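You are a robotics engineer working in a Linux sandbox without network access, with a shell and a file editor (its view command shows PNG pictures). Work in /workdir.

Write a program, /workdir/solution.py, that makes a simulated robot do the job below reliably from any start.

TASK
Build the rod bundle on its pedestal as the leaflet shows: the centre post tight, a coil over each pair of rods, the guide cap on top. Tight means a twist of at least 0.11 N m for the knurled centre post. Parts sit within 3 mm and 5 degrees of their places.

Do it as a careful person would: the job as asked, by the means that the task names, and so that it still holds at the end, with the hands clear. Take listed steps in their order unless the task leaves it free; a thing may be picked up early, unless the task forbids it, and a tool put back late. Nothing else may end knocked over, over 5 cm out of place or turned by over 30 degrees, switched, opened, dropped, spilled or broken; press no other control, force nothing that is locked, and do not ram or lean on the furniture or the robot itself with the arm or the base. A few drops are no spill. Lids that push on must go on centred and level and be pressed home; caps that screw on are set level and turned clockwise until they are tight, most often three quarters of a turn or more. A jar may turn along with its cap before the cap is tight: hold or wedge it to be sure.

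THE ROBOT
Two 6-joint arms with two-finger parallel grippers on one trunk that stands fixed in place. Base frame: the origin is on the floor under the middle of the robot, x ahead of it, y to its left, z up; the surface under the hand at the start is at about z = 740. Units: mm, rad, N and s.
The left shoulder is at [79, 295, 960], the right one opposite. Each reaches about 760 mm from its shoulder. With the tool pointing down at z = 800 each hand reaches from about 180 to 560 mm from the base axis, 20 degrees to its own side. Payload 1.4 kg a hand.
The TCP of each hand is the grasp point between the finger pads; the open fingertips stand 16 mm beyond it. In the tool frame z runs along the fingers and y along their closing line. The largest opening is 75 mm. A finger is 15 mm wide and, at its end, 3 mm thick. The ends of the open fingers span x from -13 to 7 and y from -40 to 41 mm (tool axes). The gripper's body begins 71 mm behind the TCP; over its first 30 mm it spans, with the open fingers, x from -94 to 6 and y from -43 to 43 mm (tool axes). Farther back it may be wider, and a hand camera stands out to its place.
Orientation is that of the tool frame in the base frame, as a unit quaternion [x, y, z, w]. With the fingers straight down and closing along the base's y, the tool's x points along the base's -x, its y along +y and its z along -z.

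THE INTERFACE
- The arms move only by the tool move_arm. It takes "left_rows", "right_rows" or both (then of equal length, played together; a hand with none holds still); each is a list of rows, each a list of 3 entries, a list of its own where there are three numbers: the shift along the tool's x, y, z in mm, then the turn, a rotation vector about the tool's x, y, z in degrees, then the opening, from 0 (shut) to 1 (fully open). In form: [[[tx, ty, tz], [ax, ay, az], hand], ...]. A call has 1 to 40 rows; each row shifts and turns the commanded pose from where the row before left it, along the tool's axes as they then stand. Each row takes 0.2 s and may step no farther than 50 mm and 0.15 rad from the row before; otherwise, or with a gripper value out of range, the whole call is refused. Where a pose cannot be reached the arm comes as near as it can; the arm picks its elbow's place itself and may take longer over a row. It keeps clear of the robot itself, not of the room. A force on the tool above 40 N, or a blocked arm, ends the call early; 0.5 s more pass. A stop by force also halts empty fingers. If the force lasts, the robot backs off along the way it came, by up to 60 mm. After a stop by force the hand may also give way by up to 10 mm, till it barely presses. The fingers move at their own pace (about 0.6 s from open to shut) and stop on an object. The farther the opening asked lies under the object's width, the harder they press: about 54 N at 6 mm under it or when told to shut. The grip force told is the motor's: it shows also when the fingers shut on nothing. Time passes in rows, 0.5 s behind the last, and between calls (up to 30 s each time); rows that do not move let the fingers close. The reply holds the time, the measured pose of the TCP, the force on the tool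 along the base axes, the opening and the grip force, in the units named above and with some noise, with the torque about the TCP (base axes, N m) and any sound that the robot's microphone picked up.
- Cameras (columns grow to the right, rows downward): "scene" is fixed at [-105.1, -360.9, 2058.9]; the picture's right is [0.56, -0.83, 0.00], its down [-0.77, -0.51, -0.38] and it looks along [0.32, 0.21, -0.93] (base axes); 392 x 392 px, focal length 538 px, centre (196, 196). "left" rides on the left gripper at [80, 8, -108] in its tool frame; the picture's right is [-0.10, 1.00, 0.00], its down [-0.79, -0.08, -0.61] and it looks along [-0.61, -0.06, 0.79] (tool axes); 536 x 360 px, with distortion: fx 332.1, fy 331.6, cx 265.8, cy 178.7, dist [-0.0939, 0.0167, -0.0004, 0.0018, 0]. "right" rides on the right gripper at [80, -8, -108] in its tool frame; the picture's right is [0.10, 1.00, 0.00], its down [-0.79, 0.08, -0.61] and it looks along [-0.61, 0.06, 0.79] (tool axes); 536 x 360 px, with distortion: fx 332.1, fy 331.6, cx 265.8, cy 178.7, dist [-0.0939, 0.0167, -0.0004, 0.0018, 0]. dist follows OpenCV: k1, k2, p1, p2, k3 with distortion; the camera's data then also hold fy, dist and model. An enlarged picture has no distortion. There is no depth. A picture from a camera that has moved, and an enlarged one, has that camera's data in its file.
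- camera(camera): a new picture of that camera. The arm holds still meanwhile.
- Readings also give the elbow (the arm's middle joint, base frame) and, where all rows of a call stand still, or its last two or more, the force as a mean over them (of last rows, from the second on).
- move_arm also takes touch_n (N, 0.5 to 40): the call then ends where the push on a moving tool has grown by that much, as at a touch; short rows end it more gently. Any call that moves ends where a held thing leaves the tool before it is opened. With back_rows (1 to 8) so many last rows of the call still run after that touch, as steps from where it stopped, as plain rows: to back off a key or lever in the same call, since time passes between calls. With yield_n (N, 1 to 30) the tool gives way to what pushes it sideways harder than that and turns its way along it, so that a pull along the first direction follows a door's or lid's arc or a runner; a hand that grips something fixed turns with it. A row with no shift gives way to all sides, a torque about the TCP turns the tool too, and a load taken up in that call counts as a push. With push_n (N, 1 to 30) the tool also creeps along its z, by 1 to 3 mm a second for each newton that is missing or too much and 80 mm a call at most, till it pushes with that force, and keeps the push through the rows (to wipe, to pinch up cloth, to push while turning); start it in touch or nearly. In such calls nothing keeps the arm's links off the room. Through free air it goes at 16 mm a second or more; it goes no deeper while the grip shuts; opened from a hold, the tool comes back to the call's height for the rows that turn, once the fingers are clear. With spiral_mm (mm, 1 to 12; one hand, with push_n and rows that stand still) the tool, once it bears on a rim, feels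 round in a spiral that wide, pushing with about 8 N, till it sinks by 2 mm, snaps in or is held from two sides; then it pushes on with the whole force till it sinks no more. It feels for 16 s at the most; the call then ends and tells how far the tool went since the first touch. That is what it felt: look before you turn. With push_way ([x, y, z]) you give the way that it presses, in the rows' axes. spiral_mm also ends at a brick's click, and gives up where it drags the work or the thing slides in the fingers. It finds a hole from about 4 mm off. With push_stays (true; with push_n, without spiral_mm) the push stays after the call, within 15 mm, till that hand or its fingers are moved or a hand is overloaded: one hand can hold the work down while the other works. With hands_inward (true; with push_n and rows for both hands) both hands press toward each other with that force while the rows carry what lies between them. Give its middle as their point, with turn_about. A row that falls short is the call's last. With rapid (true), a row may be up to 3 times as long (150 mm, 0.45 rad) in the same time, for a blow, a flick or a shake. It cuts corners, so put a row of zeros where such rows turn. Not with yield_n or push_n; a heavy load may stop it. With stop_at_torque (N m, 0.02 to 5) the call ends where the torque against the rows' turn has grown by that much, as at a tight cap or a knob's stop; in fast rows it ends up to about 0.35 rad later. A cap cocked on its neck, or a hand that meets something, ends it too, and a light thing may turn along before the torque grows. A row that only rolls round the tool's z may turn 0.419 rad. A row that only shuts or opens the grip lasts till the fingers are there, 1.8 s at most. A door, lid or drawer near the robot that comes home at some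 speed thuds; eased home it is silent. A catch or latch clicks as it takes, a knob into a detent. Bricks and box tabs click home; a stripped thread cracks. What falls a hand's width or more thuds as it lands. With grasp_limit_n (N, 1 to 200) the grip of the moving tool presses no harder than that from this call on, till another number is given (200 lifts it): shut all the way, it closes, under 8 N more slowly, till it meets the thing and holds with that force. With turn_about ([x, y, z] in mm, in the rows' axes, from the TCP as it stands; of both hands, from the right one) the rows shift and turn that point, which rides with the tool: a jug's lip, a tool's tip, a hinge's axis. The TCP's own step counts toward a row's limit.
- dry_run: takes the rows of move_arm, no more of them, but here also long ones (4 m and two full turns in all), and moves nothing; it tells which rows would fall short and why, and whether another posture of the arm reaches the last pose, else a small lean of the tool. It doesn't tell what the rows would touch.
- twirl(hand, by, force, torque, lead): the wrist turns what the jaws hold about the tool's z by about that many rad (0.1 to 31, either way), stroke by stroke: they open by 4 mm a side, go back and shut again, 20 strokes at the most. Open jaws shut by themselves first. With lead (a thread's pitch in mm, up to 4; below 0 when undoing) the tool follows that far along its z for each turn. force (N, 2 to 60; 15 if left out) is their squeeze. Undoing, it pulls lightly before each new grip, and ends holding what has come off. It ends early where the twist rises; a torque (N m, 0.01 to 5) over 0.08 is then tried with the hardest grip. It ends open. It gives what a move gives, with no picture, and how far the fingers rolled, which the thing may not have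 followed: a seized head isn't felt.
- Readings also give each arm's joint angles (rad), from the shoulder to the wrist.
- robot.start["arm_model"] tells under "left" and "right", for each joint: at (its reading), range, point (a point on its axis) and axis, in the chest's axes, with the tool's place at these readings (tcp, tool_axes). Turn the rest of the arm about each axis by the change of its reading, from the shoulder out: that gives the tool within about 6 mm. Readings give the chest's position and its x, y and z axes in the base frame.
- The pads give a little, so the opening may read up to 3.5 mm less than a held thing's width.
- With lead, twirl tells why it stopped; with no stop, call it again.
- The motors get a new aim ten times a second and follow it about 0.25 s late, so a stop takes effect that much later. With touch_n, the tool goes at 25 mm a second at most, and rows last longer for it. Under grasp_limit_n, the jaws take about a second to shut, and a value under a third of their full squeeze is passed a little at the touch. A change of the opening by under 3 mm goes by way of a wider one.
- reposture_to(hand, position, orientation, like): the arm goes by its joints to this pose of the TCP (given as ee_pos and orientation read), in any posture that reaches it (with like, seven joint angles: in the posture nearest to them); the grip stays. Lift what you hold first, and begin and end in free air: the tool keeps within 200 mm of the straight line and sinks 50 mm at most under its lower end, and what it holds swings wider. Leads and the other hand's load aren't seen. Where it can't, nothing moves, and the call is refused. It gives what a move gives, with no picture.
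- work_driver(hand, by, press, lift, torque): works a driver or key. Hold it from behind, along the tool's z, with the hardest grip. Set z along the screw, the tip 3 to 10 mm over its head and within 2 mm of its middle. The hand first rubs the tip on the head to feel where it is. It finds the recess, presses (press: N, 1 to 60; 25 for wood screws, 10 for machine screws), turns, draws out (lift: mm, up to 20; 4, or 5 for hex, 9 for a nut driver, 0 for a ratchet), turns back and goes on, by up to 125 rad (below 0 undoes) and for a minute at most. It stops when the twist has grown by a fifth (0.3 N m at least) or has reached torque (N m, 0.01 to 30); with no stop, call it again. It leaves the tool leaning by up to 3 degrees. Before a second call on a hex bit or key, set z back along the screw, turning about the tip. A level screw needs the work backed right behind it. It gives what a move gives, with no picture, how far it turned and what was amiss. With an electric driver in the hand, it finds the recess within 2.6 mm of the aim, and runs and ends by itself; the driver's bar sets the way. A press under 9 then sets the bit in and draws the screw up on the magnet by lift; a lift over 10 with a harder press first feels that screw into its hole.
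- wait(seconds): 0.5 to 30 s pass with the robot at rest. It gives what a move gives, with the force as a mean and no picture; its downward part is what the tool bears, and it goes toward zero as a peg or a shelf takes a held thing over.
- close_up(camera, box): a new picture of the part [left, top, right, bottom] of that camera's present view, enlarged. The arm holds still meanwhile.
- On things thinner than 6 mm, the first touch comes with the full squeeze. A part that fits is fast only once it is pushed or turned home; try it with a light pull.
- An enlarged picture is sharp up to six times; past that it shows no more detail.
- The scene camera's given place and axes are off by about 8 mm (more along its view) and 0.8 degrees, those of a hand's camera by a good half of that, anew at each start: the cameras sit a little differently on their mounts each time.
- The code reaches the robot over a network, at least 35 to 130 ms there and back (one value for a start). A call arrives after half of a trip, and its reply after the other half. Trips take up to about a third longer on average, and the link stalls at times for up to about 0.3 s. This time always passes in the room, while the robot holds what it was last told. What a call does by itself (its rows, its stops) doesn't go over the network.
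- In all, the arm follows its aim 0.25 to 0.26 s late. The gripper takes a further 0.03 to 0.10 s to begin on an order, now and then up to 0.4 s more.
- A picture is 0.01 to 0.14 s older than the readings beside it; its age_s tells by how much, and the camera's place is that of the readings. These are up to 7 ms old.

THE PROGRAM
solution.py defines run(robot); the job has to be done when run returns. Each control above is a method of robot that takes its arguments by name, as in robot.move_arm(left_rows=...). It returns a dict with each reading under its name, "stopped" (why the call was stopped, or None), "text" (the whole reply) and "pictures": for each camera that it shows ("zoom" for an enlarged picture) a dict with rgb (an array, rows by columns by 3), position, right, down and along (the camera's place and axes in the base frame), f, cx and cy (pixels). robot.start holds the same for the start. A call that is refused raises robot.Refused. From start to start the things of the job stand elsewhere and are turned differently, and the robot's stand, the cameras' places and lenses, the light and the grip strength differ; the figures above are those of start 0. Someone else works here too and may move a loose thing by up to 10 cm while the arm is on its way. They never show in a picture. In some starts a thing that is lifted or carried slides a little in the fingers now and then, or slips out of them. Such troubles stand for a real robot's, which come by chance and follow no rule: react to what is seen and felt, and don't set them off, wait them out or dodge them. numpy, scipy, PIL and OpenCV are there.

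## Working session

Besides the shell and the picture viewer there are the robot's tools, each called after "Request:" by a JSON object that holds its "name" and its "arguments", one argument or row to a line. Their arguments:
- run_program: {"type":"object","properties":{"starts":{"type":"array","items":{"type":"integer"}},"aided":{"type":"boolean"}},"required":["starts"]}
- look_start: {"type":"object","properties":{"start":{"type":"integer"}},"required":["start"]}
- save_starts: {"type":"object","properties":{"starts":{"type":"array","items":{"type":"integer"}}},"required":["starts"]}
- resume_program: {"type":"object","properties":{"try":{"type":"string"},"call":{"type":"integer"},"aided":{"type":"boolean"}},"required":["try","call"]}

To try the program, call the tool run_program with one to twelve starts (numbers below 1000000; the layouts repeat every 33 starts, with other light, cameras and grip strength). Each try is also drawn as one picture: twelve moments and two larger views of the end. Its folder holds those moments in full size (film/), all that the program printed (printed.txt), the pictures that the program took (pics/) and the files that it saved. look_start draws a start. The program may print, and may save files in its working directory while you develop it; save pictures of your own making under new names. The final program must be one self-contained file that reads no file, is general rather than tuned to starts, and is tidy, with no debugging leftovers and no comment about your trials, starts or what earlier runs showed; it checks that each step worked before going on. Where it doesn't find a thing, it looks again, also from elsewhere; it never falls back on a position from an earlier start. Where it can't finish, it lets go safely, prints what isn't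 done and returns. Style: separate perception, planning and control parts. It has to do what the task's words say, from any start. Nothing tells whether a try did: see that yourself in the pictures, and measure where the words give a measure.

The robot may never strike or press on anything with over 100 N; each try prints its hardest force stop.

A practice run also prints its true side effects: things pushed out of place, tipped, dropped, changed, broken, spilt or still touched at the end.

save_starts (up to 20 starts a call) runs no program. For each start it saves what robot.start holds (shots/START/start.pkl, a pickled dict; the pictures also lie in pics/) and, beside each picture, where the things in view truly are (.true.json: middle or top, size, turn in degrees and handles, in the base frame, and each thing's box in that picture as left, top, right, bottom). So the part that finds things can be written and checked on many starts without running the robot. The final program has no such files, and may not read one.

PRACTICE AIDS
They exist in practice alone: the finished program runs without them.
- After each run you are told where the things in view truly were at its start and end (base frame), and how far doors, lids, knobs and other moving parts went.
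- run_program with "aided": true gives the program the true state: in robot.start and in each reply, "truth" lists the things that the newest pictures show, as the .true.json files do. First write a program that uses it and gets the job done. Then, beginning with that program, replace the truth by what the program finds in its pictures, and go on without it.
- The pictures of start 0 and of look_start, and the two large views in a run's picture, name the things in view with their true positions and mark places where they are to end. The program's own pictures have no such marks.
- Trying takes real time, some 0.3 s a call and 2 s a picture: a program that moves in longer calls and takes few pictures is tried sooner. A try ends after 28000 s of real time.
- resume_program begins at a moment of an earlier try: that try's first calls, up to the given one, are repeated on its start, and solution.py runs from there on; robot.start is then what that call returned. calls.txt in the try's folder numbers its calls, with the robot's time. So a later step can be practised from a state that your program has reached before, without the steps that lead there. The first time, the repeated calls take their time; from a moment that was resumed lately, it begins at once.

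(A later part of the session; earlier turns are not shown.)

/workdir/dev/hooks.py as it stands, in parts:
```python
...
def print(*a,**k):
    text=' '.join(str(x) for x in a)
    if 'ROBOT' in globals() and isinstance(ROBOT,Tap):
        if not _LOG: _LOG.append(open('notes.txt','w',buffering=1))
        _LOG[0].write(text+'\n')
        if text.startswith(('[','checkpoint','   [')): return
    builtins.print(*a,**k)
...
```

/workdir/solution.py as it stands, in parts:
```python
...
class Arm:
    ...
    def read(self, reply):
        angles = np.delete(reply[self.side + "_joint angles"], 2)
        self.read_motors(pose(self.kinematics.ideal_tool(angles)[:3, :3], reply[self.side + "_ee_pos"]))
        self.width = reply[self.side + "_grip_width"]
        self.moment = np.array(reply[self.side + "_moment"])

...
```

View /workdir/v/s218.png

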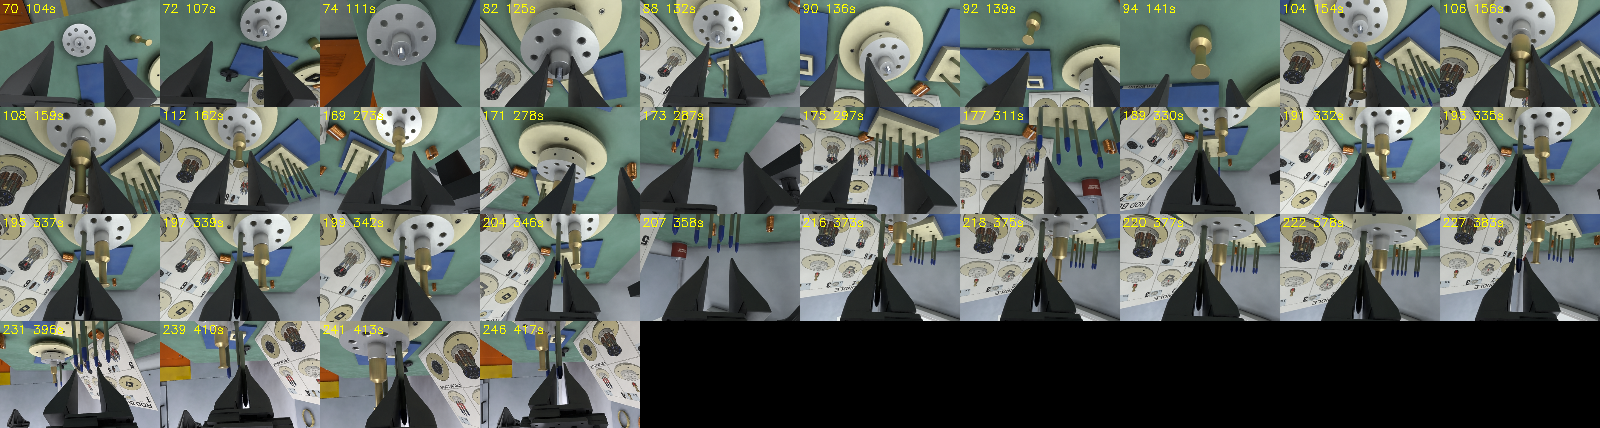

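View /workdir/v/s221.png

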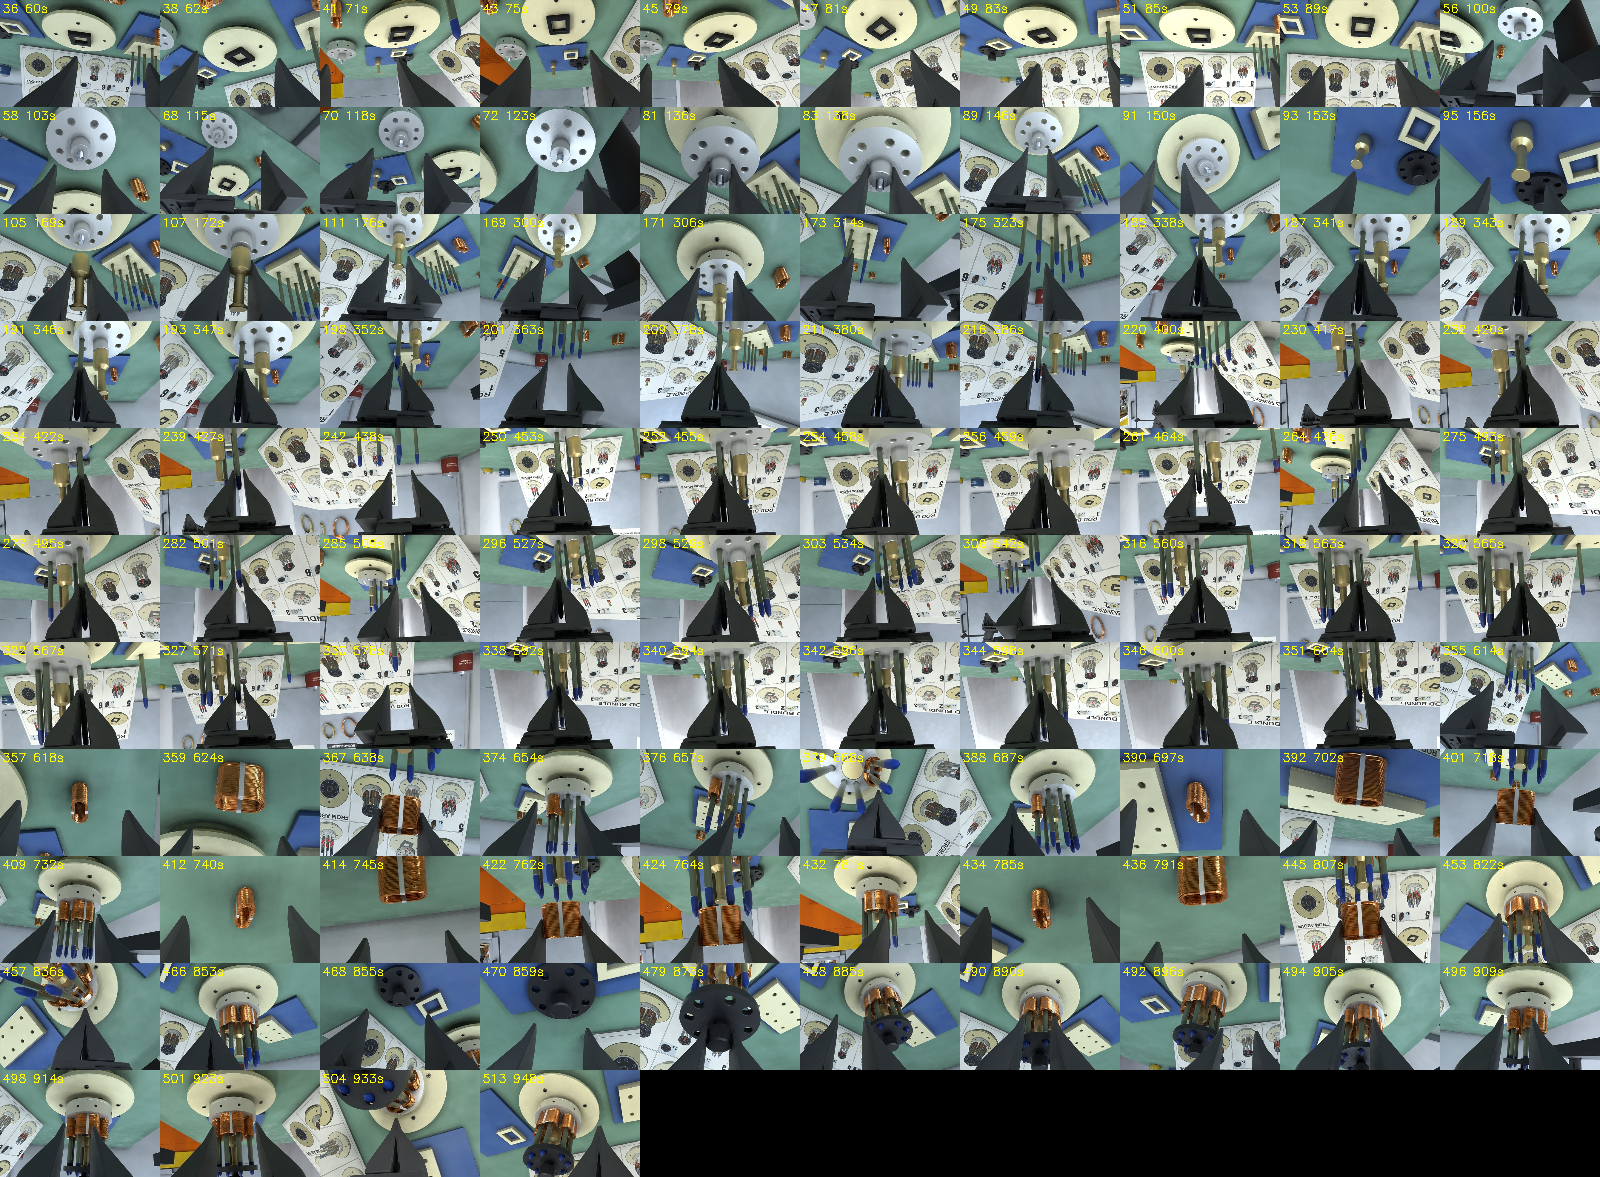

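```bash
cd /workdir && sed -n 1,30p solution.py && grep -n "#" solution.py | cut -c1-160 && grep -n -i "open(\|pickle\|truth\|trial\|debug\|start [0-9]\|print(" solution.py | cut -c1-160; python - <<'E'
import ast,re
s=open('/workdir/solution.py').read(); t=ast.parse(s)
names=[n.name for n in ast.walk(t) if isinstance(n,(ast.FunctionDef,ast.ClassDef))]
names+=[x.id for n in ast.walk(t) if isinstance(n,(ast.Module,ast.ClassDef)) for b in n.body if isinstance(b,ast.Assign) for tg in b.targets for x in ast.walk(tg) if isinstance(x,ast.Name)]
names+=[(a.asname or a.name) for n in ast.walk(t) if isinstance(n,(ast.Import,ast.ImportFrom)) for a in n.names]
print('unused:',[n for n in set(names) if len(re.findall(r'\b'+n+r'\b',s))<2])
for f in ast.walk(t):
    if isinstance(f,ast.FunctionDef):
        st={x.id for x in ast.walk(f) if isinstance(x,ast.Name) and isinstance(x.ctx,ast.Store)}|{a.arg for a in f.args.args}
        ld={x.id for x in ast.walk(f) if isinstance(x,ast.Name) and isinstance(x.ctx,ast.Load)}
        u=st-ld-{'_','self'}
        if u: print(f.name,u)
E
```

```text
"""Builds the rod bundle on its pedestal: collar, centre post, eight rods, four coils, guide cap.

The file has six parts: geometry, models of the things and of the robot, perception, planning,
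control, and the job itself.  Lengths are in mm, angles in rad, poses are 4 x 4 matrices.
"""
from copy import copy
from dataclasses import dataclass, replace

import cv2
import numpy as np
from scipy.optimize import least_squares
from scipy.spatial.transform import Rotation

# =====================================================================================
# Geometry
# =====================================================================================
DEG = np.pi / 180
UP = np.array([0.0, 0.0, 1.0])
TABLE_Z = 740.0


def pose(R, p=(0, 0, 0)):
    R, p = np.asarray(R, float), np.asarray(p, float)
    T = np.zeros(np.broadcast_shapes(R.shape[:-2], p.shape[:-1]) + (4, 4))
    T[..., :3, :3], T[..., :3, 3], T[..., 3, 3] = R, p, 1
    return T


def shift(p):
    return pose(np.eye(3), p)
14:# =====================================================================================
15:# Geometry
16:# =====================================================================================
108:# =====================================================================================
109:# Models of the things
110:# =====================================================================================
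111:# An edge sample is a row of nine numbers: the point, the outward normal of the plane through the
112:# edge and the eye, and the way the colour changes outward (zero where any change will do).
187:# The holes for the rods, pair by pair, and the middles of the pairs.
193:PAD = np.array([1.0, 0.0, 8.0])   # the middle of the finger pads in the tool's frame
194:TIP = np.array([1.6, 0.0, 14.0])  # the same for the ends of the fingers
206:    depth: float = 8.0  # how far the fingertips reach past the axis
207:    lying: float = 0.0  # degrees by which all this is turned about the thing's x
222:    postures = resting((0,))      # how it is mostly found
223:    upsets = np.zeros((0, 4, 4))  # how else it may come to rest on the table
225:    spins = (0,)                  # turns about z that the outline doesn't tell apart
226:    blur = 0.05                   # how far its edges may lie from the model's
227:    weight = 0.0                  # in N
228:    peck = (4.0, 3.0)             # how deep and how hard it is tried against its seat, in mm and N
230:    lean = np.inf                 # how far the hand may lean when it fits it
231:    alike = resting((0,))         # turns that leave it the same
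232:    foot = np.zeros(3)            # the middle of its underside
233:    play = (0.3, 0.3)             # how far it may be off its seat, in mm and degrees along each axis
234:    limits = None                 # for a loose fit, the shift and the turn past which it is pushed into place
391:    LOOSE = 38.0  # an opening at which the fingers swing freely round it
396:    lean = 55 * DEG  # past that, the camera is too low to tell how far off the stud is
407:    BLUE = 109.0  # the middle of the nose
411:    # The lower it is held, the more the hand leans, or the rod's upper part would stand before the fingers.
414:    # A rod on the table is taken with the very corners of the fingertips, and so that the camera sees its foot.
524:    score: float = 0.0       # the share of its edges that were found
525:    found: int = 0           # their number
526:    fitted: bool = False     # it is in its place for good
527:    inspected: bool = False  # it has been seen from close by
548:# =====================================================================================
549:# Model of the robot
550:# =====================================================================================
559:    # Expected size of the errors: joint offsets, sag per N m, place of the base, place of the tool.
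636:    # Cuts through a finger: z, least x, greatest x, thickness.
678:# =====================================================================================
679:# Perception: pictures and the fitting of shapes to them
680:# =====================================================================================
690:    exact = False  # whether the camera's pose was put right by things in the picture
847:# =====================================================================================
848:# Perception: finding the things, and where the hands truly are
849:# =====================================================================================
1328:# =====================================================================================
1329:# Planning
1330:# =====================================================================================
1338:    SHELF = np.array([0.0, 0.0, 826.0]), np.array([165.0, 440.0, 36.0])  # the plate that the arms stand on
1339:    MOUNT = (60.0, 300.0), 68.0, 1010.0  # the left arm's foot on it: place, radius, top
1340:    FAR = 40.0  # greater gaps than this aren't told apart
1347:        self.berth = 0.0  # how much more room than usual is left around the robot's body
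1348:        self.gone = []  # things that weren't there at a closer look
1349:        self.chances = np.ones(len(self.CELLS))  # how likely a missing part is to lie at each cell of the table
1621:LIFT = 45.0    # the hand comes down on a part from this height, and lifts it as far
1622:HOVER = 22.0   # the gap under a part when it is lined up with its seat
1623:RELEASE = 6.0  # how much wider than a part the fingers open to let it go
1624:STROKE_STEP = 7  # degrees between the poses of a stroke
1625:RELAY = 3.0    # the cost of setting a part down on its way
1626:RUN_UP = 7.0   # how far before a part the fingers come down to push it
1627:DRAW = 90.0    # how far a rod is drawn out from under something
1637:    entry: float = 0.0   # how far above the place the part first meets what it goes into or onto
1638:    drops: tuple = (0,)  # how far it may be left to slide home by itself
1639:    rods: tuple = ()     # the rods that it slides over
1706:    # The collar has some play in its socket, so the loose parts go by the middle of that play.
1722:    frame: np.ndarray  # of the tool, in the part's frame
1908:    touch: np.ndarray = None  # the pose of the tool where the fingers meet the part
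1911:    opening: float = 0.0      # open fingers pass the part instead, then shut on it and draw it back
2068:# =====================================================================================
2069:# Control
2070:# =====================================================================================
2082:    FRICTION = np.array([0.15, 0.45, 0.2, 0.25, 0.2, 0.15]) * DEG  # how far each motor trails its command
2083:    BACKLASH = np.array([0.15, 0.03, 0.0, 0.02, 0.06, 0.07]) * DEG  # how far each link trails its motor
2084:    STIFFNESS = np.array([80, 80, 80, 10, 10, 10]) * 1000.0         # N mm per rad
2092:        self.shunned = []  # postures in which the present step has had a setback
2099:        self.gripped = 0.0  # the opening at which the held thing was taken
2100:        self.bearing = 0.0  # the weight that hangs in the hand
2101:        self.leaning = False  # whether the forearm touched something in the last move
2103:    # ---- readings
2145:    # ---- pictures
2167:    # ---- moves
2269:# =====================================================================================
2270:# The job
2271:# =====================================================================================
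2277:    TIGHT = 0.25  # N m; well over the twist asked, as the reading includes the wrist's friction
2279:    PARK = {"left": -0.25, "right": -0.5}  # swing of each arm at rest
2281:    # Swing, yaw and pitch in degrees, radius and height of the poses from which a hand surveys its side.
2289:        self.seats = {}  # the seats of each kind of part
2290:        self.ways = []  # the ways of looking that were tried for the present step
2308:    # ---- getting to know the table
2402:    # ---- close looks
2518:    # ---- taking a part
2596:    # ---- fitting a part
2627:            # A rod just beyond the hole can't be told from the hole, and seems to end at its near rim.
2764:    # ---- tightening the post
2826:    # ---- setbacks
2865:    # ---- the leaflet's steps
2851:                print(f"Setback: {reason}")
2905:        print("The rod bundle is built.")
2907:        print(f"Stopped: {failure}.  Not done: {', '.join(name for name, *_ in steps)}.")
2911:        print(f"The hands could not be taken away: {failure}.")
unused: ['run']
```

Request:
{"name": "run_program", "arguments": {
  "starts": [265,267,268,270,272,273,275,277,278,280,281,282]
}}

```text
start 265: the program ran to its end; ended at 1017 s after 610 calls; force stops 0; side effects: none; picture: runs/054_start265/film.png
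truly, at the start (base frame, mm): rod collar middle [319.0, -121.0, 776.0], turned -137.0 degrees; blue-tipped rod middle [436.0, 308.0, 810.0], turned -89.0 degrees; blue-tipped rod middle [437.0, 270.0, 810.0], turned -89.0 degrees; blue-tipped rod middle [437.0, 232.0, 810.0], turned -89.0 degrees; blue-tipped rod middle [438.0, 194.0, 810.0], turned -89.0 degrees; blue-tipped rod middle [480.0, 309.0, 810.0], turned -89.0 degrees; blue-tipped rod middle [481.0, 271.0, 810.0], turned -89.0 degrees; blue-tipped rod middle [481.0, 233.0, 810.0], turned -89.0 degrees; blue-tipped rod middle [482.0, 195.0, 810.0], turned -89.0 degrees; tied copper coil middle [355.0, 298.0, 765.0], turned -51.0 degrees; tied copper coil middle [588.0, 352.0, 757.0], turned 125.0 degrees; tied copper coil middle [329.0, 418.0, 757.0], turned 52.0 degrees; tied copper coil middle [366.0, 239.0, 765.0], turned -179.0 degrees; guide cap middle [282.0, -267.0, 757.0], turned -105.0 degrees; knurled centre post middle [582.0, -325.0, 772.0], turned 42.0 degrees; setting pedestal middle [430.0, 40.0, 761.0], turned -90.0 degrees
truly, at the end (base frame, mm): rod collar middle [430.0, 40.0, 805.0], turned -91.0 degrees; blue-tipped rod middle [420.0, 12.0, 846.0], turned 135.0 degrees; blue-tipped rod middle [421.0, 69.0, 846.0], turned -179.0 degrees; blue-tipped rod middle [459.0, 49.0, 846.0], turned 105.0 degrees; blue-tipped rod middle [458.0, 30.0, 846.0], turned -79.0 degrees; blue-tipped rod middle [440.0, 68.0, 846.0], turned -136.0 degrees; blue-tipped rod middle [402.0, 31.0, 846.0], turned -60.0 degrees; blue-tipped rod middle [402.0, 50.0, 846.0], turned 48.0 degrees; blue-tipped rod middle [439.0, 11.0, 846.0], turned -46.0 degrees; tied copper coil middle [403.0, 41.0, 823.0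], turned 178.0 degrees; tied copper coil middle [431.0, 13.0, 823.0], turned 91.0 degrees; tied copper coil middle [458.0, 40.0, 823.0], turned 0.0 degrees; tied copper coil middle [429.0, 68.0, 823.0], turned -90.0 degrees; guide cap middle [430.0, 40.0, 907.0], turned 0.0 degrees; knurled centre post middle [430.0, 40.0, 858.0], turned 71.0 degrees; rod board middle [431.0, 251.0, 753.0], turned -89.0 degrees
Setback: the rod doesn't go in
Setback: the rod isn't seen where it was
The rod bundle is built.

start 267: the program ran to its end; ended at 1125 s after 637 calls; force stops 0; side effects: none; picture: runs/054_start267/film.png
truly, at the start (base frame, mm): rod collar middle [315.0, -217.0, 780.0], turned 12.0 degrees; blue-tipped rod middle [386.0, 312.0, 810.0], turned -90.0 degrees; blue-tipped rod middle [386.0, 274.0, 810.0], turned -90.0 degrees; blue-tipped rod middle [386.0, 236.0, 810.0], turned -90.0 degrees; blue-tipped rod middle [386.0, 198.0, 810.0], turned -90.0 degrees; blue-tipped rod middle [430.0, 312.0, 810.0], turned -90.0 degrees; blue-tipped rod middle [430.0, 274.0, 810.0], turned -90.0 degrees; blue-tipped rod middle [430.0, 236.0, 810.0], turned -90.0 degrees; blue-tipped rod middle [430.0, 198.0, 810.0], turned -90.0 degrees; tied copper coil middle [410.0, 385.0, 750.0], turned -70.0 degrees; tied copper coil middle [296.0, 483.0, 757.0], turned 168.0 degrees; tied copper coil middle [363.0, 461.0, 757.0], turned -59.0 degrees; tied copper coil middle [217.0, -63.0, 757.0], turned 149.0 degrees; guide cap middle [479.0, -259.0, 765.0], turned -85.0 degrees; knurled centre post middle [215.0, 108.0, 772.0], turned -113.0 degrees; rod board middle [380.0, 255.0, 753.0], turned -90.0 degrees
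truly, at the end (base frame, mm): rod collar middle [380.0, 40.0, 805.0], turned -1.0 degrees; blue-tipped rod middle [409.0, 49.0, 846.0], turned -121.0 degrees; blue-tipped rod middle [352.0, 50.0, 846.0], turned -92.0 degrees; blue-tipped rod middle [390.0, 68.0, 846.0], turned 12.0 degrees; blue-tipped rod middle [408.0, 30.0, 846.0], turned -79.0 degrees; blue-tipped rod middle [370.0, 12.0, 846.0], turned -102.0 degrees; blue-tipped rod middle [371.0, 68.0, 846.0], turned 179.0 degrees; blue-tipped rod middle [352.0, 31.0, 846.0], turned -1.0 degrees; blue-tipped rod middle [390.0, 11.0, 846.0], turned -46.0 degrees; tied copper coil middle [380.0, 68.0, 823.0], turned 88.0 degrees; tied copper coil middle [407.0, 40.0, 823.0], turned -179.0 degrees; tied copper coil middle [379.0, 12.0, 823.0], turned 91.0 degrees; tied copper coil middle [353.0, 39.0, 823.0], turned -179.0 degrees; guide cap middle [381.0, 40.0, 907.0], turned -91.0 degrees; knurled centre post middle [380.0, 40.0, 858.0], turned 22.0 degrees; rod board middle [380.0, 255.0, 753.0], turned -90.0 degrees
Setback: the rod doesn't go in
Setback: stopped in row 5 (left hand): the held thing left the tool; the commanded pose is now the measured one
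Setback: stopped in row 1 (left hand): the held thing left the tool; the commanded pose is now the measured one
The rod bundle is built.

start 268: the program ran to its end; ended at 1012 s after 486 calls; force stops 0; side effects: none; picture: runs/054_start268/film.png
truly, at the start (base frame, mm): rod collar middle [277.0, -281.0, 780.0], turned -21.0 degrees; blue-tipped rod middle [386.0, 212.0, 810.0], turned -90.0 degrees; blue-tipped rod middle [386.0, 174.0, 810.0], turned -90.0 degrees; blue-tipped rod middle [386.0, 136.0, 810.0], turned -90.0 degrees; blue-tipped rod middle [386.0, 98.0, 810.0], turned -90.0 degrees; blue-tipped rod middle [430.0, 212.0, 810.0], turned -90.0 degrees; blue-tipped rod middle [430.0, 174.0, 810.0], turned -90.0 degrees; blue-tipped rod middle [430.0, 136.0, 810.0], turned -90.0 degrees; blue-tipped rod middle [430.0, 98.0, 810.0], turned -90.0 degrees; tied copper coil middle [193.0, 129.0, 757.0], turned -138.0 degrees; tied copper coil middle [299.0, 124.0, 765.0], turned -48.0 degrees; tied copper coil middle [224.0, -136.0, 757.0], turned 9.0 degrees; tied copper coil middle [450.0, 272.0, 761.0], turned 180.0 degrees; guide cap middle [525.0, -413.0, 757.0], turned 31.0 degrees; knurled centre post middle [249.0, -420.0, 772.0], turned 93.0 degrees; setting pedestal middle [380.0, -60.0, 761.0], turned -90.0 degrees
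truly, at the end (base frame, mm): rod collar middle [380.0, -60.0, 805.0], turned 90.0 degrees; blue-tipped rod middle [352.0, -50.0, 846.0], turned 90.0 degrees; blue-tipped rod middle [408.0, -51.0, 846.0], turned 105.0 degrees; blue-tipped rod middle [370.0, -89.0, 846.0], turned -94.0 degrees; blue-tipped rod middle [389.0, -89.0, 846.0], turned -136.0 degrees; blue-tipped rod middle [370.0, -32.0, 846.0], turned -151.0 degrees; blue-tipped rod middle [390.0, -32.0, 846.0], turned 10.0 degrees; blue-tipped rod middle [351.0, -70.0, 846.0], turned -101.0 degrees; blue-tipped rod middle [408.0, -70.0, 846.0], turned -56.0 degrees; tied copper coil middle [193.0, 129.0, 757.0], turned -138.0 degrees; tied copper coil middle [409.0, -61.0, 823.0], turned -179.0 degrees; tied copper coil middle [379.0, -34.0, 823.0], turned -89.0 degrees; tied copper coil middle [380.0, -89.0, 823.0], turned 89.0 degrees; guide cap middle [525.0, -413.0, 757.0], turned 31.0 degrees; knurled centre post middle [380.0, -60.0, 858.0], turned 79.0 degrees; collar board middle [361.0, -272.0, 749.0], turned -97.0 degrees
Setback: the hand came too near the robot's body
Setback: the coil is out of the fingers' reach
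Setback: the coil is out of the fingers' reach
Setback: the coil is out of the fingers' reach
Setback: the coil is out of the fingers' reach
Setback: the coil is out of the fingers' reach
Setback: the coil is out of the fingers' reach
Setback: the coil is out of the fingers' reach
Setback: no coil is to be seen
Stopped: no coil is to be seen.  Not done: fitting the coils, fitting the cap, the last check.

start 270: the program ran to its end; ended at 833 s after 466 calls; force stops 0; side effects: none; picture: runs/054_start270/film.png
truly, at the start (base frame, mm): rod collar middle [321.0, -264.0, 772.0], turned 101.0 degrees; blue-tipped rod middle [486.0, 162.0, 810.0], turned -90.0 degrees; blue-tipped rod middle [486.0, 124.0, 810.0], turned -90.0 degrees; blue-tipped rod middle [486.0, 86.0, 810.0], turned -90.0 degrees; blue-tipped rod middle [486.0, 48.0, 810.0], turned -90.0 degrees; blue-tipped rod middle [530.0, 162.0, 810.0], turned -90.0 degrees; blue-tipped rod middle [530.0, 124.0, 810.0], turned -90.0 degrees; blue-tipped rod middle [530.0, 86.0, 810.0], turned -90.0 degrees; blue-tipped rod middle [530.0, 48.0, 810.0], turned -90.0 degrees; tied copper coil middle [306.0, 9.0, 757.0], turned 79.0 degrees; tied copper coil middle [347.0, 168.0, 757.0], turned 136.0 degrees; tied copper coil middle [320.0, 106.0, 757.0], turned -107.0 degrees; tied copper coil middle [599.0, 174.0, 757.0], turned -168.0 degrees; guide cap middle [536.0, -365.0, 765.0], turned 21.0 degrees; knurled centre post middle [298.0, -95.0, 772.0], turned 71.0 degrees; rod board middle [480.0, 105.0, 753.0], turned -90.0 degrees
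truly, at the end (base frame, mm): rod collar middle [480.0, -110.0, 805.0], turned 90.0 degrees; blue-tipped rod middle [508.0, -100.0, 846.0], turned -101.0 degrees; blue-tipped rod middle [470.0, -138.0, 846.0], turned -104.0 degrees; blue-tipped rod middle [490.0, -138.0, 846.0], turned -124.0 degrees; blue-tipped rod middle [508.0, -120.0, 846.0], turned -34.0 degrees; blue-tipped rod middle [490.0, -82.0, 846.0], turned -56.0 degrees; blue-tipped rod middle [451.0, -120.0, 846.0], turned -43.0 degrees; blue-tipped rod middle [451.0, -100.0, 846.0], turned -79.0 degrees; blue-tipped rod middle [470.0, -82.0, 846.0], turned -134.0 degrees; tied copper coil middle [510.0, -110.0, 823.0], turned -2.0 degrees; tied copper coil middle [479.0, -137.0, 823.0], turned 88.0 degrees; tied copper coil middle [479.0, -83.0, 823.0], turned -90.0 degrees; tied copper coil middle [452.0, -111.0, 823.0], turned -179.0 degrees; guide cap middle [480.0, -109.0, 907.0], turned 90.0 degrees; knurled centre post middle [480.0, -110.0, 858.0], turned 15.0 degrees; collar board middle [480.0, -325.0, 749.0], turned -90.0 degrees
The rod bundle is built.

start 272: the program ran to its end; ended at 884 s after 473 calls; force stops 0; side effects: none; picture: runs/054_start272/film.png
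truly, at the start (base frame, mm): rod collar middle [420.0, -125.0, 781.0], turned -89.0 degrees; blue-tipped rod middle [372.0, 312.0, 810.0], turned -88.0 degrees; blue-tipped rod middle [373.0, 274.0, 810.0], turned -88.0 degrees; blue-tipped rod middle [374.0, 236.0, 810.0], turned -88.0 degrees; blue-tipped rod middle [376.0, 198.0, 810.0], turned -88.0 degrees; blue-tipped rod middle [416.0, 314.0, 810.0], turned -88.0 degrees; blue-tipped rod middle [417.0, 276.0, 810.0], turned -88.0 degrees; blue-tipped rod middle [418.0, 238.0, 810.0], turned -88.0 degrees; blue-tipped rod middle [420.0, 200.0, 810.0], turned -88.0 degrees; tied copper coil middle [434.0, 422.0, 757.0], turned -170.0 degrees; tied copper coil middle [253.0, 192.0, 750.0], turned 114.0 degrees; tied copper coil middle [419.0, 355.0, 765.0], turned 62.0 degrees; tied copper coil middle [632.0, 444.0, 757.0], turned 176.0 degrees; guide cap middle [287.0, -124.0, 763.0], turned -109.0 degrees; knurled centre post middle [452.0, -344.0, 772.0], turned 172.0 degrees; setting pedestal middle [380.0, 40.0, 761.0], turned -90.0 degrees
truly, at the end (base frame, mm): rod collar middle [380.0, 40.0, 805.0], turned -91.0 degrees; blue-tipped rod middle [389.0, 12.0, 846.0], turned 166.0 degrees; blue-tipped rod middle [370.0, 12.0, 846.0], turned 59.0 degrees; blue-tipped rod middle [352.0, 50.0, 846.0], turned -78.0 degrees; blue-tipped rod middle [390.0, 68.0, 846.0], turned 16.0 degrees; blue-tipped rod middle [408.0, 30.0, 846.0], turned 148.0 degrees; blue-tipped rod middle [408.0, 50.0, 846.0], turned -89.0 degrees; blue-tipped rod middle [371.0, 69.0, 846.0], turned -179.0 degrees; blue-tipped rod middle [352.0, 31.0, 846.0], turned 16.0 degrees; tied copper coil middle [407.0, 39.0, 823.0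], turned 180.0 degrees; tied copper coil middle [352.0, 42.0, 823.0], turned 180.0 degrees; tied copper coil middle [380.0, 11.0, 823.0], turned -90.0 degrees; tied copper coil middle [379.0, 69.0, 823.0], turned 90.0 degrees; guide cap middle [380.0, 41.0, 907.0], turned -179.0 degrees; knurled centre post middle [380.0, 40.0, 858.0], turned -113.0 degrees; rod board middle [368.0, 255.0, 753.0], turned -88.0 degrees
The rod bundle is built.

start 273: the program ran to its end; ended at 911 s after 508 calls; force stops 0; side effects: none; picture: runs/054_start273/film.png
truly, at the start (base frame, mm): rod collar middle [328.0, -245.0, 772.0], turned 65.0 degrees; blue-tipped rod middle [486.0, 262.0, 810.0], turned -90.0 degrees; blue-tipped rod middle [486.0, 224.0, 810.0], turned -90.0 degrees; blue-tipped rod middle [486.0, 186.0, 810.0], turned -90.0 degrees; blue-tipped rod middle [486.0, 148.0, 810.0], turned -90.0 degrees; blue-tipped rod middle [530.0, 262.0, 810.0], turned -90.0 degrees; blue-tipped rod middle [530.0, 224.0, 810.0], turned -90.0 degrees; blue-tipped rod middle [530.0, 186.0, 810.0], turned -90.0 degrees; blue-tipped rod middle [530.0, 148.0, 810.0], turned -90.0 degrees; tied copper coil middle [386.0, 370.0, 757.0], turned -161.0 degrees; tied copper coil middle [311.0, 57.0, 757.0], turned 147.0 degrees; tied copper coil middle [655.0, 336.0, 757.0], turned 65.0 degrees; tied copper coil middle [515.0, 334.0, 750.0], turned -84.0 degrees; guide cap middle [538.0, -347.0, 765.0], turned 159.0 degrees; knurled centre post middle [462.0, -159.0, 780.0], turned 156.0 degrees; setting pedestal middle [480.0, -10.0, 761.0], turned -90.0 degrees
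truly, at the end (base frame, mm): rod collar middle [480.0, -10.0, 805.0], turned -1.0 degrees; blue-tipped rod middle [489.0, -39.0, 846.0], turned -46.0 degrees; blue-tipped rod middle [509.0, -1.0, 846.0], turned -34.0 degrees; blue-tipped rod middle [470.0, -38.0, 846.0], turned -124.0 degrees; blue-tipped rod middle [508.0, -20.0, 846.0], turned -57.0 degrees; blue-tipped rod middle [452.0, 0.0, 846.0], turned -89.0 degrees; blue-tipped rod middle [471.0, 18.0, 846.0], turned -103.0 degrees; blue-tipped rod middle [452.0, -20.0, 846.0], turned -81.0 degrees; blue-tipped rod middle [490.0, 18.0, 846.0], turned -80.0 degrees; tied copper coil middle [479.0, -38.0, 823.0], turned -90.0 degrees; tied copper coil middle [506.0, -10.0, 823.0], turned -179.0 degrees; tied copper coil middle [480.0, 18.0, 823.0], turned 88.0 degrees; tied copper coil middle [451.0, -8.0, 823.0], turned 178.0 degrees; guide cap middle [480.0, -11.0, 907.0], turned -180.0 degrees; knurled centre post middle [480.0, -10.0, 858.0], turned -162.0 degrees; rod board middle [480.0, 205.0, 753.0], turned -90.0 degrees
The rod bundle is built.

start 275: the program ran to its end; ended at 920 s after 487 calls; force stops 0; side effects: none; picture: runs/054_start275/film.png
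truly, at the start (base frame, mm): rod collar middle [462.0, -177.0, 781.0], turned -90.0 degrees; blue-tipped rod middle [436.0, 262.0, 810.0], turned -90.0 degrees; blue-tipped rod middle [436.0, 224.0, 810.0], turned -90.0 degrees; blue-tipped rod middle [436.0, 186.0, 810.0], turned -90.0 degrees; blue-tipped rod middle [436.0, 148.0, 810.0], turned -90.0 degrees; blue-tipped rod middle [480.0, 262.0, 810.0], turned -90.0 degrees; blue-tipped rod middle [480.0, 224.0, 810.0], turned -90.0 degrees; blue-tipped rod middle [480.0, 186.0, 810.0], turned -90.0 degrees; blue-tipped rod middle [480.0, 148.0, 810.0], turned -90.0 degrees; tied copper coil middle [690.0, 295.0, 757.0], turned 140.0 degrees; tied copper coil middle [411.0, 387.0, 757.0], turned 22.0 degrees; tied copper coil middle [303.0, 274.0, 757.0], turned -165.0 degrees; tied copper coil middle [388.0, 489.0, 757.0], turned -170.0 degrees; guide cap middle [286.0, -259.0, 757.0], turned -83.0 degrees; knurled centre post middle [592.0, -283.0, 772.0], turned 132.0 degrees; setting pedestal middle [430.0, -10.0, 761.0], turned -90.0 degrees
truly, at the end (base frame, mm): rod collar middle [430.0, -10.0, 805.0], turned -91.0 degrees; blue-tipped rod middle [402.0, -20.0, 846.0], turned -130.0 degrees; blue-tipped rod middle [440.0, 18.0, 846.0], turned -57.0 degrees; blue-tipped rod middle [458.0, 0.0, 846.0], turned -35.0 degrees; blue-tipped rod middle [458.0, -20.0, 846.0], turned -80.0 degrees; blue-tipped rod middle [402.0, 0.0, 846.0], turned -101.0 degrees; blue-tipped rod middle [421.0, 18.0, 846.0], turned -135.0 degrees; blue-tipped rod middle [420.0, -38.0, 846.0], turned -90.0 degrees; blue-tipped rod middle [440.0, -38.0, 846.0], turned -45.0 degrees; tied copper coil middle [403.0, -11.0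, 823.0], turned -179.0 degrees; tied copper coil middle [456.0, -10.0, 823.0], turned 1.0 degrees; tied copper coil middle [430.0, 18.0, 823.0], turned -91.0 degrees; tied copper coil middle [429.0, -37.0, 823.0], turned 88.0 degrees; guide cap middle [430.0, -9.0, 907.0], turned 0.0 degrees; knurled centre post middle [430.0, -10.0, 858.0], turned -168.0 degrees; rod board middle [430.0, 205.0, 753.0], turned -90.0 degrees
The rod bundle is built.

start 277: the program ran to its end; ended at 2032 s after 767 calls; force stops 0; side effects: none; picture: runs/054_start277/film.png
truly, at the start (base frame, mm): rod collar middle [422.0, -271.0, 781.0], turned -87.0 degrees; blue-tipped rod middle [446.0, 151.0, 810.0], turned -89.0 degrees; blue-tipped rod middle [447.0, 113.0, 810.0], turned -89.0 degrees; blue-tipped rod middle [447.0, 75.0, 810.0], turned -89.0 degrees; blue-tipped rod middle [448.0, 37.0, 810.0], turned -89.0 degrees; blue-tipped rod middle [490.0, 152.0, 810.0], turned -89.0 degrees; blue-tipped rod middle [490.0, 114.0, 810.0], turned -89.0 degrees; blue-tipped rod middle [491.0, 76.0, 810.0], turned -89.0 degrees; blue-tipped rod middle [492.0, 38.0, 810.0], turned -89.0 degrees; tied copper coil middle [451.0, 340.0, 757.0], turned 78.0 degrees; tied copper coil middle [279.0, 284.0, 757.0], turned 62.0 degrees; tied copper coil middle [395.0, 100.0, 765.0], turned 23.0 degrees; tied copper coil middle [307.0, -98.0, 757.0], turned 81.0 degrees; guide cap middle [351.0, -518.0, 757.0], turned 128.0 degrees; knurled centre post middle [302.0, -367.0, 772.0], turned -95.0 degrees; rod board middle [441.0, 94.0, 753.0], turned -89.0 degrees
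truly, at the end (base frame, mm): rod collar middle [590.0, -185.0, 783.0], turned -41.0 degrees; blue-tipped rod middle [607.0, -229.0, 799.0], turned -164.0 degrees; blue-tipped rod middle [561.0, -226.0, 770.0], turned 2.0 degrees; blue-tipped rod middle [565.0, -229.0, 789.0], turned -85.0 degrees; blue-tipped rod middle [444.0, -192.0, 748.0], turned -46.0 degrees; blue-tipped rod middle [577.0, -221.0, 752.0], turned -167.0 degrees; blue-tipped rod middle [278.0, 146.0, 744.0], turned 180.0 degrees; blue-tipped rod middle [616.0, -220.0, 759.0], turned -85.0 degrees; blue-tipped rod middle [621.0, -224.0, 778.0], turned -85.0 degrees; tied copper coil middle [451.0, 340.0, 757.0], turned 78.0 degrees; tied copper coil middle [280.0, 287.0, 757.0], turned 65.0 degrees; tied copper coil middle [385.0, 111.0, 765.0], turned 18.0 degrees; tied copper coil middle [307.0, -98.0, 757.0], turned 81.0 degrees; guide cap middle [351.0, -518.0, 757.0], turned 128.0 degrees; knurled centre post middle [592.0, -236.0, 773.0], turned -8.0 degrees; collar board middle [448.0, -329.0, 749.0], turned -94.0 degrees
Setback: the rod isn't seen where it was
Setback: the rod can't be fitted as it is held
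Setback: the rod can't be fitted as it is held
Setback: the rod doesn't go in
Setback: the rod can't be fitted as it is held
Setback: the rod doesn't go in
Setback: the rod doesn't go in
Setback: the rod doesn't go in
Setback: the rod can't be fitted as it is held
Setback: out of reach
Setback: the collar isn't seen where it was
Stopped: the collar isn't seen where it was.  Not done: fitting the rods, fitting the coils, fitting the cap, the last check.

start 278: the program ran to its end; ended at 871 s after 481 calls; force stops 0; side effects: none; picture: runs/054_start278/film.png
truly, at the start (base frame, mm): rod collar middle [403.0, -400.0, 772.0], turned 118.0 degrees; blue-tipped rod middle [442.0, 270.0, 810.0], turned -91.0 degrees; blue-tipped rod middle [441.0, 232.0, 810.0], turned -91.0 degrees; blue-tipped rod middle [441.0, 194.0, 810.0], turned -91.0 degrees; blue-tipped rod middle [440.0, 156.0, 810.0], turned -91.0 degrees; blue-tipped rod middle [486.0, 270.0, 810.0], turned -91.0 degrees; blue-tipped rod middle [485.0, 232.0, 810.0], turned -91.0 degrees; blue-tipped rod middle [485.0, 194.0, 810.0], turned -91.0 degrees; blue-tipped rod middle [484.0, 156.0, 810.0], turned -91.0 degrees; tied copper coil middle [252.0, 129.0, 757.0], turned 97.0 degrees; tied copper coil middle [343.0, 355.0, 757.0], turned -173.0 degrees; tied copper coil middle [300.0, -180.0, 757.0], turned -6.0 degrees; tied copper coil middle [278.0, 22.0, 757.0], turned -65.0 degrees; guide cap middle [548.0, -305.0, 762.0], turned 94.0 degrees; knurled centre post middle [298.0, -245.0, 772.0], turned -151.0 degrees; setting pedestal middle [430.0, -10.0, 761.0], turned -90.0 degrees
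truly, at the end (base frame, mm): rod collar middle [430.0, -10.0, 805.0], turned 89.0 degrees; blue-tipped rod middle [402.0, 0.0, 846.0], turned -90.0 degrees; blue-tipped rod middle [420.0, -38.0, 846.0], turned -136.0 degrees; blue-tipped rod middle [459.0, -1.0, 846.0], turned 88.0 degrees; blue-tipped rod middle [458.0, -20.0, 846.0], turned -79.0 degrees; blue-tipped rod middle [421.0, 18.0, 846.0], turned -165.0 degrees; blue-tipped rod middle [402.0, -20.0, 846.0], turned -117.0 degrees; blue-tipped rod middle [440.0, 18.0, 846.0], turned -1.0 degrees; blue-tipped rod middle [440.0, -39.0, 846.0], turned -45.0 degrees; tied copper coil middle [400.0, -9.0, 823.0], turned -1.0 degrees; tied copper coil middle [429.0, 17.0, 823.0], turned 89.0 degrees; tied copper coil middle [457.0, -9.0, 823.0], turned 0.0 degrees; guide cap middle [431.0, -10.0, 907.0], turned 90.0 degrees; knurled centre post middle [430.0, -10.0, 858.0], turned 159.0 degrees; rod board middle [435.0, 213.0, 753.0], turned -91.0 degrees; collar board middle [438.0, -221.0, 749.0], turned -93.0 degrees
Setback: stopped in row 1 (right hand): the held thing left the tool; the commanded pose is now the measured one
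The rod bundle is built.

start 280: the program ran to its end; ended at 1020 s after 580 calls; force stops 0; side effects: none; picture: runs/054_start280/film.png
truly, at the start (base frame, mm): rod collar middle [430.0, -118.0, 780.0], turned 59.0 degrees; blue-tipped rod middle [486.0, 312.0, 810.0], turned -90.0 degrees; blue-tipped rod middle [486.0, 274.0, 810.0], turned -90.0 degrees; blue-tipped rod middle [486.0, 236.0, 810.0], turned -90.0 degrees; blue-tipped rod middle [486.0, 198.0, 810.0], turned -90.0 degrees; blue-tipped rod middle [530.0, 312.0, 810.0], turned -90.0 degrees; blue-tipped rod middle [530.0, 274.0, 810.0], turned -90.0 degrees; blue-tipped rod middle [530.0, 236.0, 810.0], turned -90.0 degrees; blue-tipped rod middle [530.0, 198.0, 810.0], turned -90.0 degrees; tied copper coil middle [550.0, 519.0, 757.0], turned -173.0 degrees; tied copper coil middle [664.0, 467.0, 757.0], turned 11.0 degrees; tied copper coil middle [432.0, 299.0, 765.0], turned 30.0 degrees; tied copper coil middle [357.0, 111.0, 757.0], turned -31.0 degrees; guide cap middle [507.0, -268.0, 765.0], turned 4.0 degrees; knurled centre post middle [358.0, -258.0, 780.0], turned -103.0 degrees; setting pedestal middle [480.0, 40.0, 761.0], turned -90.0 degrees
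truly, at the end (base frame, mm): rod collar middle [480.0, 40.0, 805.0], turned 90.0 degrees; blue-tipped rod middle [470.0, 12.0, 846.0], turned -106.0 degrees; blue-tipped rod middle [508.0, 50.0, 846.0], turned -124.0 degrees; blue-tipped rod middle [489.0, 12.0, 846.0], turned -47.0 degrees; blue-tipped rod middle [508.0, 30.0, 846.0], turned -61.0 degrees; blue-tipped rod middle [451.0, 30.0, 846.0], turned -137.0 degrees; blue-tipped rod middle [470.0, 68.0, 846.0], turned -102.0 degrees; blue-tipped rod middle [451.0, 50.0, 846.0], turned -94.0 degrees; blue-tipped rod middle [489.0, 68.0, 846.0], turned -3.0 degrees; tied copper coil middle [508.0, 42.0, 823.0], turned -180.0 degrees; tied copper coil middle [480.0, 67.0, 823.0], turned -90.0 degrees; tied copper coil middle [452.0, 40.0, 823.0], turned -1.0 degrees; tied copper coil middle [478.0, 11.0, 823.0], turned -89.0 degrees; guide cap middle [480.0, 40.0, 907.0], turned -1.0 degrees; knurled centre post middle [480.0, 40.0, 858.0], turned -150.0 degrees; rod board middle [480.0, 255.0, 753.0], turned -90.0 degrees
Setback: the right camera's views of the pedestal don't agree
Setback: the rod can't be fitted as it is held
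The rod bundle is built.

start 281: the program ran to its end; ended at 1718 s after 597 calls; force stops 0; side effects: none; picture: runs/054_start281/film.png
truly, at the start (base frame, mm): rod collar middle [538.0, -497.0, 772.0], turned 50.0 degrees; blue-tipped rod middle [436.0, 162.0, 810.0], turned -90.0 degrees; blue-tipped rod middle [436.0, 124.0, 810.0], turned -90.0 degrees; blue-tipped rod middle [436.0, 86.0, 810.0], turned -90.0 degrees; blue-tipped rod middle [436.0, 48.0, 810.0], turned -90.0 degrees; blue-tipped rod middle [480.0, 162.0, 810.0], turned -90.0 degrees; blue-tipped rod middle [480.0, 124.0, 810.0], turned -90.0 degrees; blue-tipped rod middle [480.0, 86.0, 810.0], turned -90.0 degrees; blue-tipped rod middle [480.0, 48.0, 810.0], turned -90.0 degrees; tied copper coil middle [299.0, -94.0, 757.0], turned 169.0 degrees; tied copper coil middle [265.0, 107.0, 757.0], turned 17.0 degrees; tied copper coil middle [642.0, 165.0, 757.0], turned -51.0 degrees; tied copper coil middle [398.0, 329.0, 757.0], turned -7.0 degrees; guide cap middle [338.0, -299.0, 762.0], turned -82.0 degrees; knurled centre post middle [565.0, -327.0, 764.0], turned 88.0 degrees; setting pedestal middle [430.0, -110.0, 761.0], turned -90.0 degrees
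truly, at the end (base frame, mm): rod collar middle [430.0, -110.0, 805.0], turned 90.0 degrees; blue-tipped rod middle [436.0, 162.0, 810.0], turned -90.0 degrees; blue-tipped rod middle [436.0, 124.0, 810.0], turned -90.0 degrees; blue-tipped rod middle [436.0, 86.0, 810.0], turned -90.0 degrees; blue-tipped rod middle [436.0, 48.0, 810.0], turned -90.0 degrees; blue-tipped rod middle [480.0, 162.0, 810.0], turned -90.0 degrees; blue-tipped rod middle [480.0, 124.0, 810.0], turned -90.0 degrees; blue-tipped rod middle [480.0, 86.0, 810.0], turned -90.0 degrees; blue-tipped rod middle [480.0, 48.0, 810.0], turned -90.0 degrees; tied copper coil middle [299.0, -94.0, 757.0], turned 169.0 degrees; tied copper coil middle [265.0, 107.0, 757.0], turned 17.0 degrees; tied copper coil middle [642.0, 165.0, 757.0], turned -51.0 degrees; tied copper coil middle [398.0, 329.0, 757.0], turned -7.0 degrees; guide cap middle [338.0, -299.0, 762.0], turned -82.0 degrees; knurled centre post middle [325.0, 234.0, 751.0], turned 155.0 degrees; collar board middle [443.0, -330.0, 749.0], turned -97.0 degrees
Setback: the post can't be brought to its place
Setback: the post can't be brought to its place
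Setback: the post can't be brought to its place
Setback: the post can't be brought to its place
Setback: the post can't be brought to its place
Setback: the post can't be brought to its place
Setback: the post can't be brought to its place
Setback: the post can't be brought to its place
Setback: the post had to be pushed clear
Stopped: the post had to be pushed clear.  Not done: fitting the post, fitting the rods, fitting the coils, fitting the cap, the last check.

start 282: the program ran to its end; ended at 941 s after 503 calls; force stops 0; side effects: none; picture: runs/054_start282/film.png
truly, at the start (base frame, mm): rod collar middle [480.0, -264.0, 780.0], turned -169.0 degrees; blue-tipped rod middle [416.0, 254.0, 810.0], turned -86.0 degrees; blue-tipped rod middle [419.0, 216.0, 810.0], turned -86.0 degrees; blue-tipped rod middle [421.0, 178.0, 810.0], turned -86.0 degrees; blue-tipped rod middle [424.0, 140.0, 810.0], turned -86.0 degrees; blue-tipped rod middle [460.0, 257.0, 810.0], turned -86.0 degrees; blue-tipped rod middle [463.0, 219.0, 810.0], turned -86.0 degrees; blue-tipped rod middle [465.0, 181.0, 810.0], turned -86.0 degrees; blue-tipped rod middle [468.0, 143.0, 810.0], turned -86.0 degrees; tied copper coil middle [530.0, 94.0, 750.0], turned 130.0 degrees; tied copper coil middle [676.0, 248.0, 757.0], turned 180.0 degrees; tied copper coil middle [376.0, 459.0, 757.0], turned 46.0 degrees; tied copper coil middle [467.0, 323.0, 750.0], turned -90.0 degrees; guide cap middle [281.0, -239.0, 757.0], turned -56.0 degrees; knurled centre post middle [303.0, -19.0, 772.0], turned 95.0 degrees; rod board middle [414.0, 197.0, 753.0], turned -86.0 degrees
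truly, at the end (base frame, mm): rod collar middle [430.0, -10.0, 805.0], turned 179.0 degrees; blue-tipped rod middle [401.0, -19.0, 846.0], turned -125.0 degrees; blue-tipped rod middle [440.0, 18.0, 846.0], turned -57.0 degrees; blue-tipped rod middle [458.0, -1.0, 846.0], turned -32.0 degrees; blue-tipped rod middle [458.0, -20.0, 846.0], turned -57.0 degrees; blue-tipped rod middle [402.0, 0.0, 846.0], turned -80.0 degrees; blue-tipped rod middle [420.0, 18.0, 846.0], turned -102.0 degrees; blue-tipped rod middle [420.0, -38.0, 846.0], turned -79.0 degrees; blue-tipped rod middle [439.0, -39.0, 846.0], turned -41.0 degrees; tied copper coil middle [402.0, -11.0, 823.0], turned 1.0 degrees; tied copper coil middle [430.0, -37.0, 823.0], turned 92.0 degrees; tied copper coil middle [458.0, -10.0, 823.0], turned 0.0 degrees; tied copper coil middle [430.0, 16.0, 823.0], turned -88.0 degrees; guide cap middle [429.0, -10.0, 907.0], turned -89.0 degrees; knurled centre post middle [430.0, -10.0, 858.0], turned 8.0 degrees; rod board middle [416.0, 194.0, 753.0], turned -86.0 degrees
The rod bundle is built.
```

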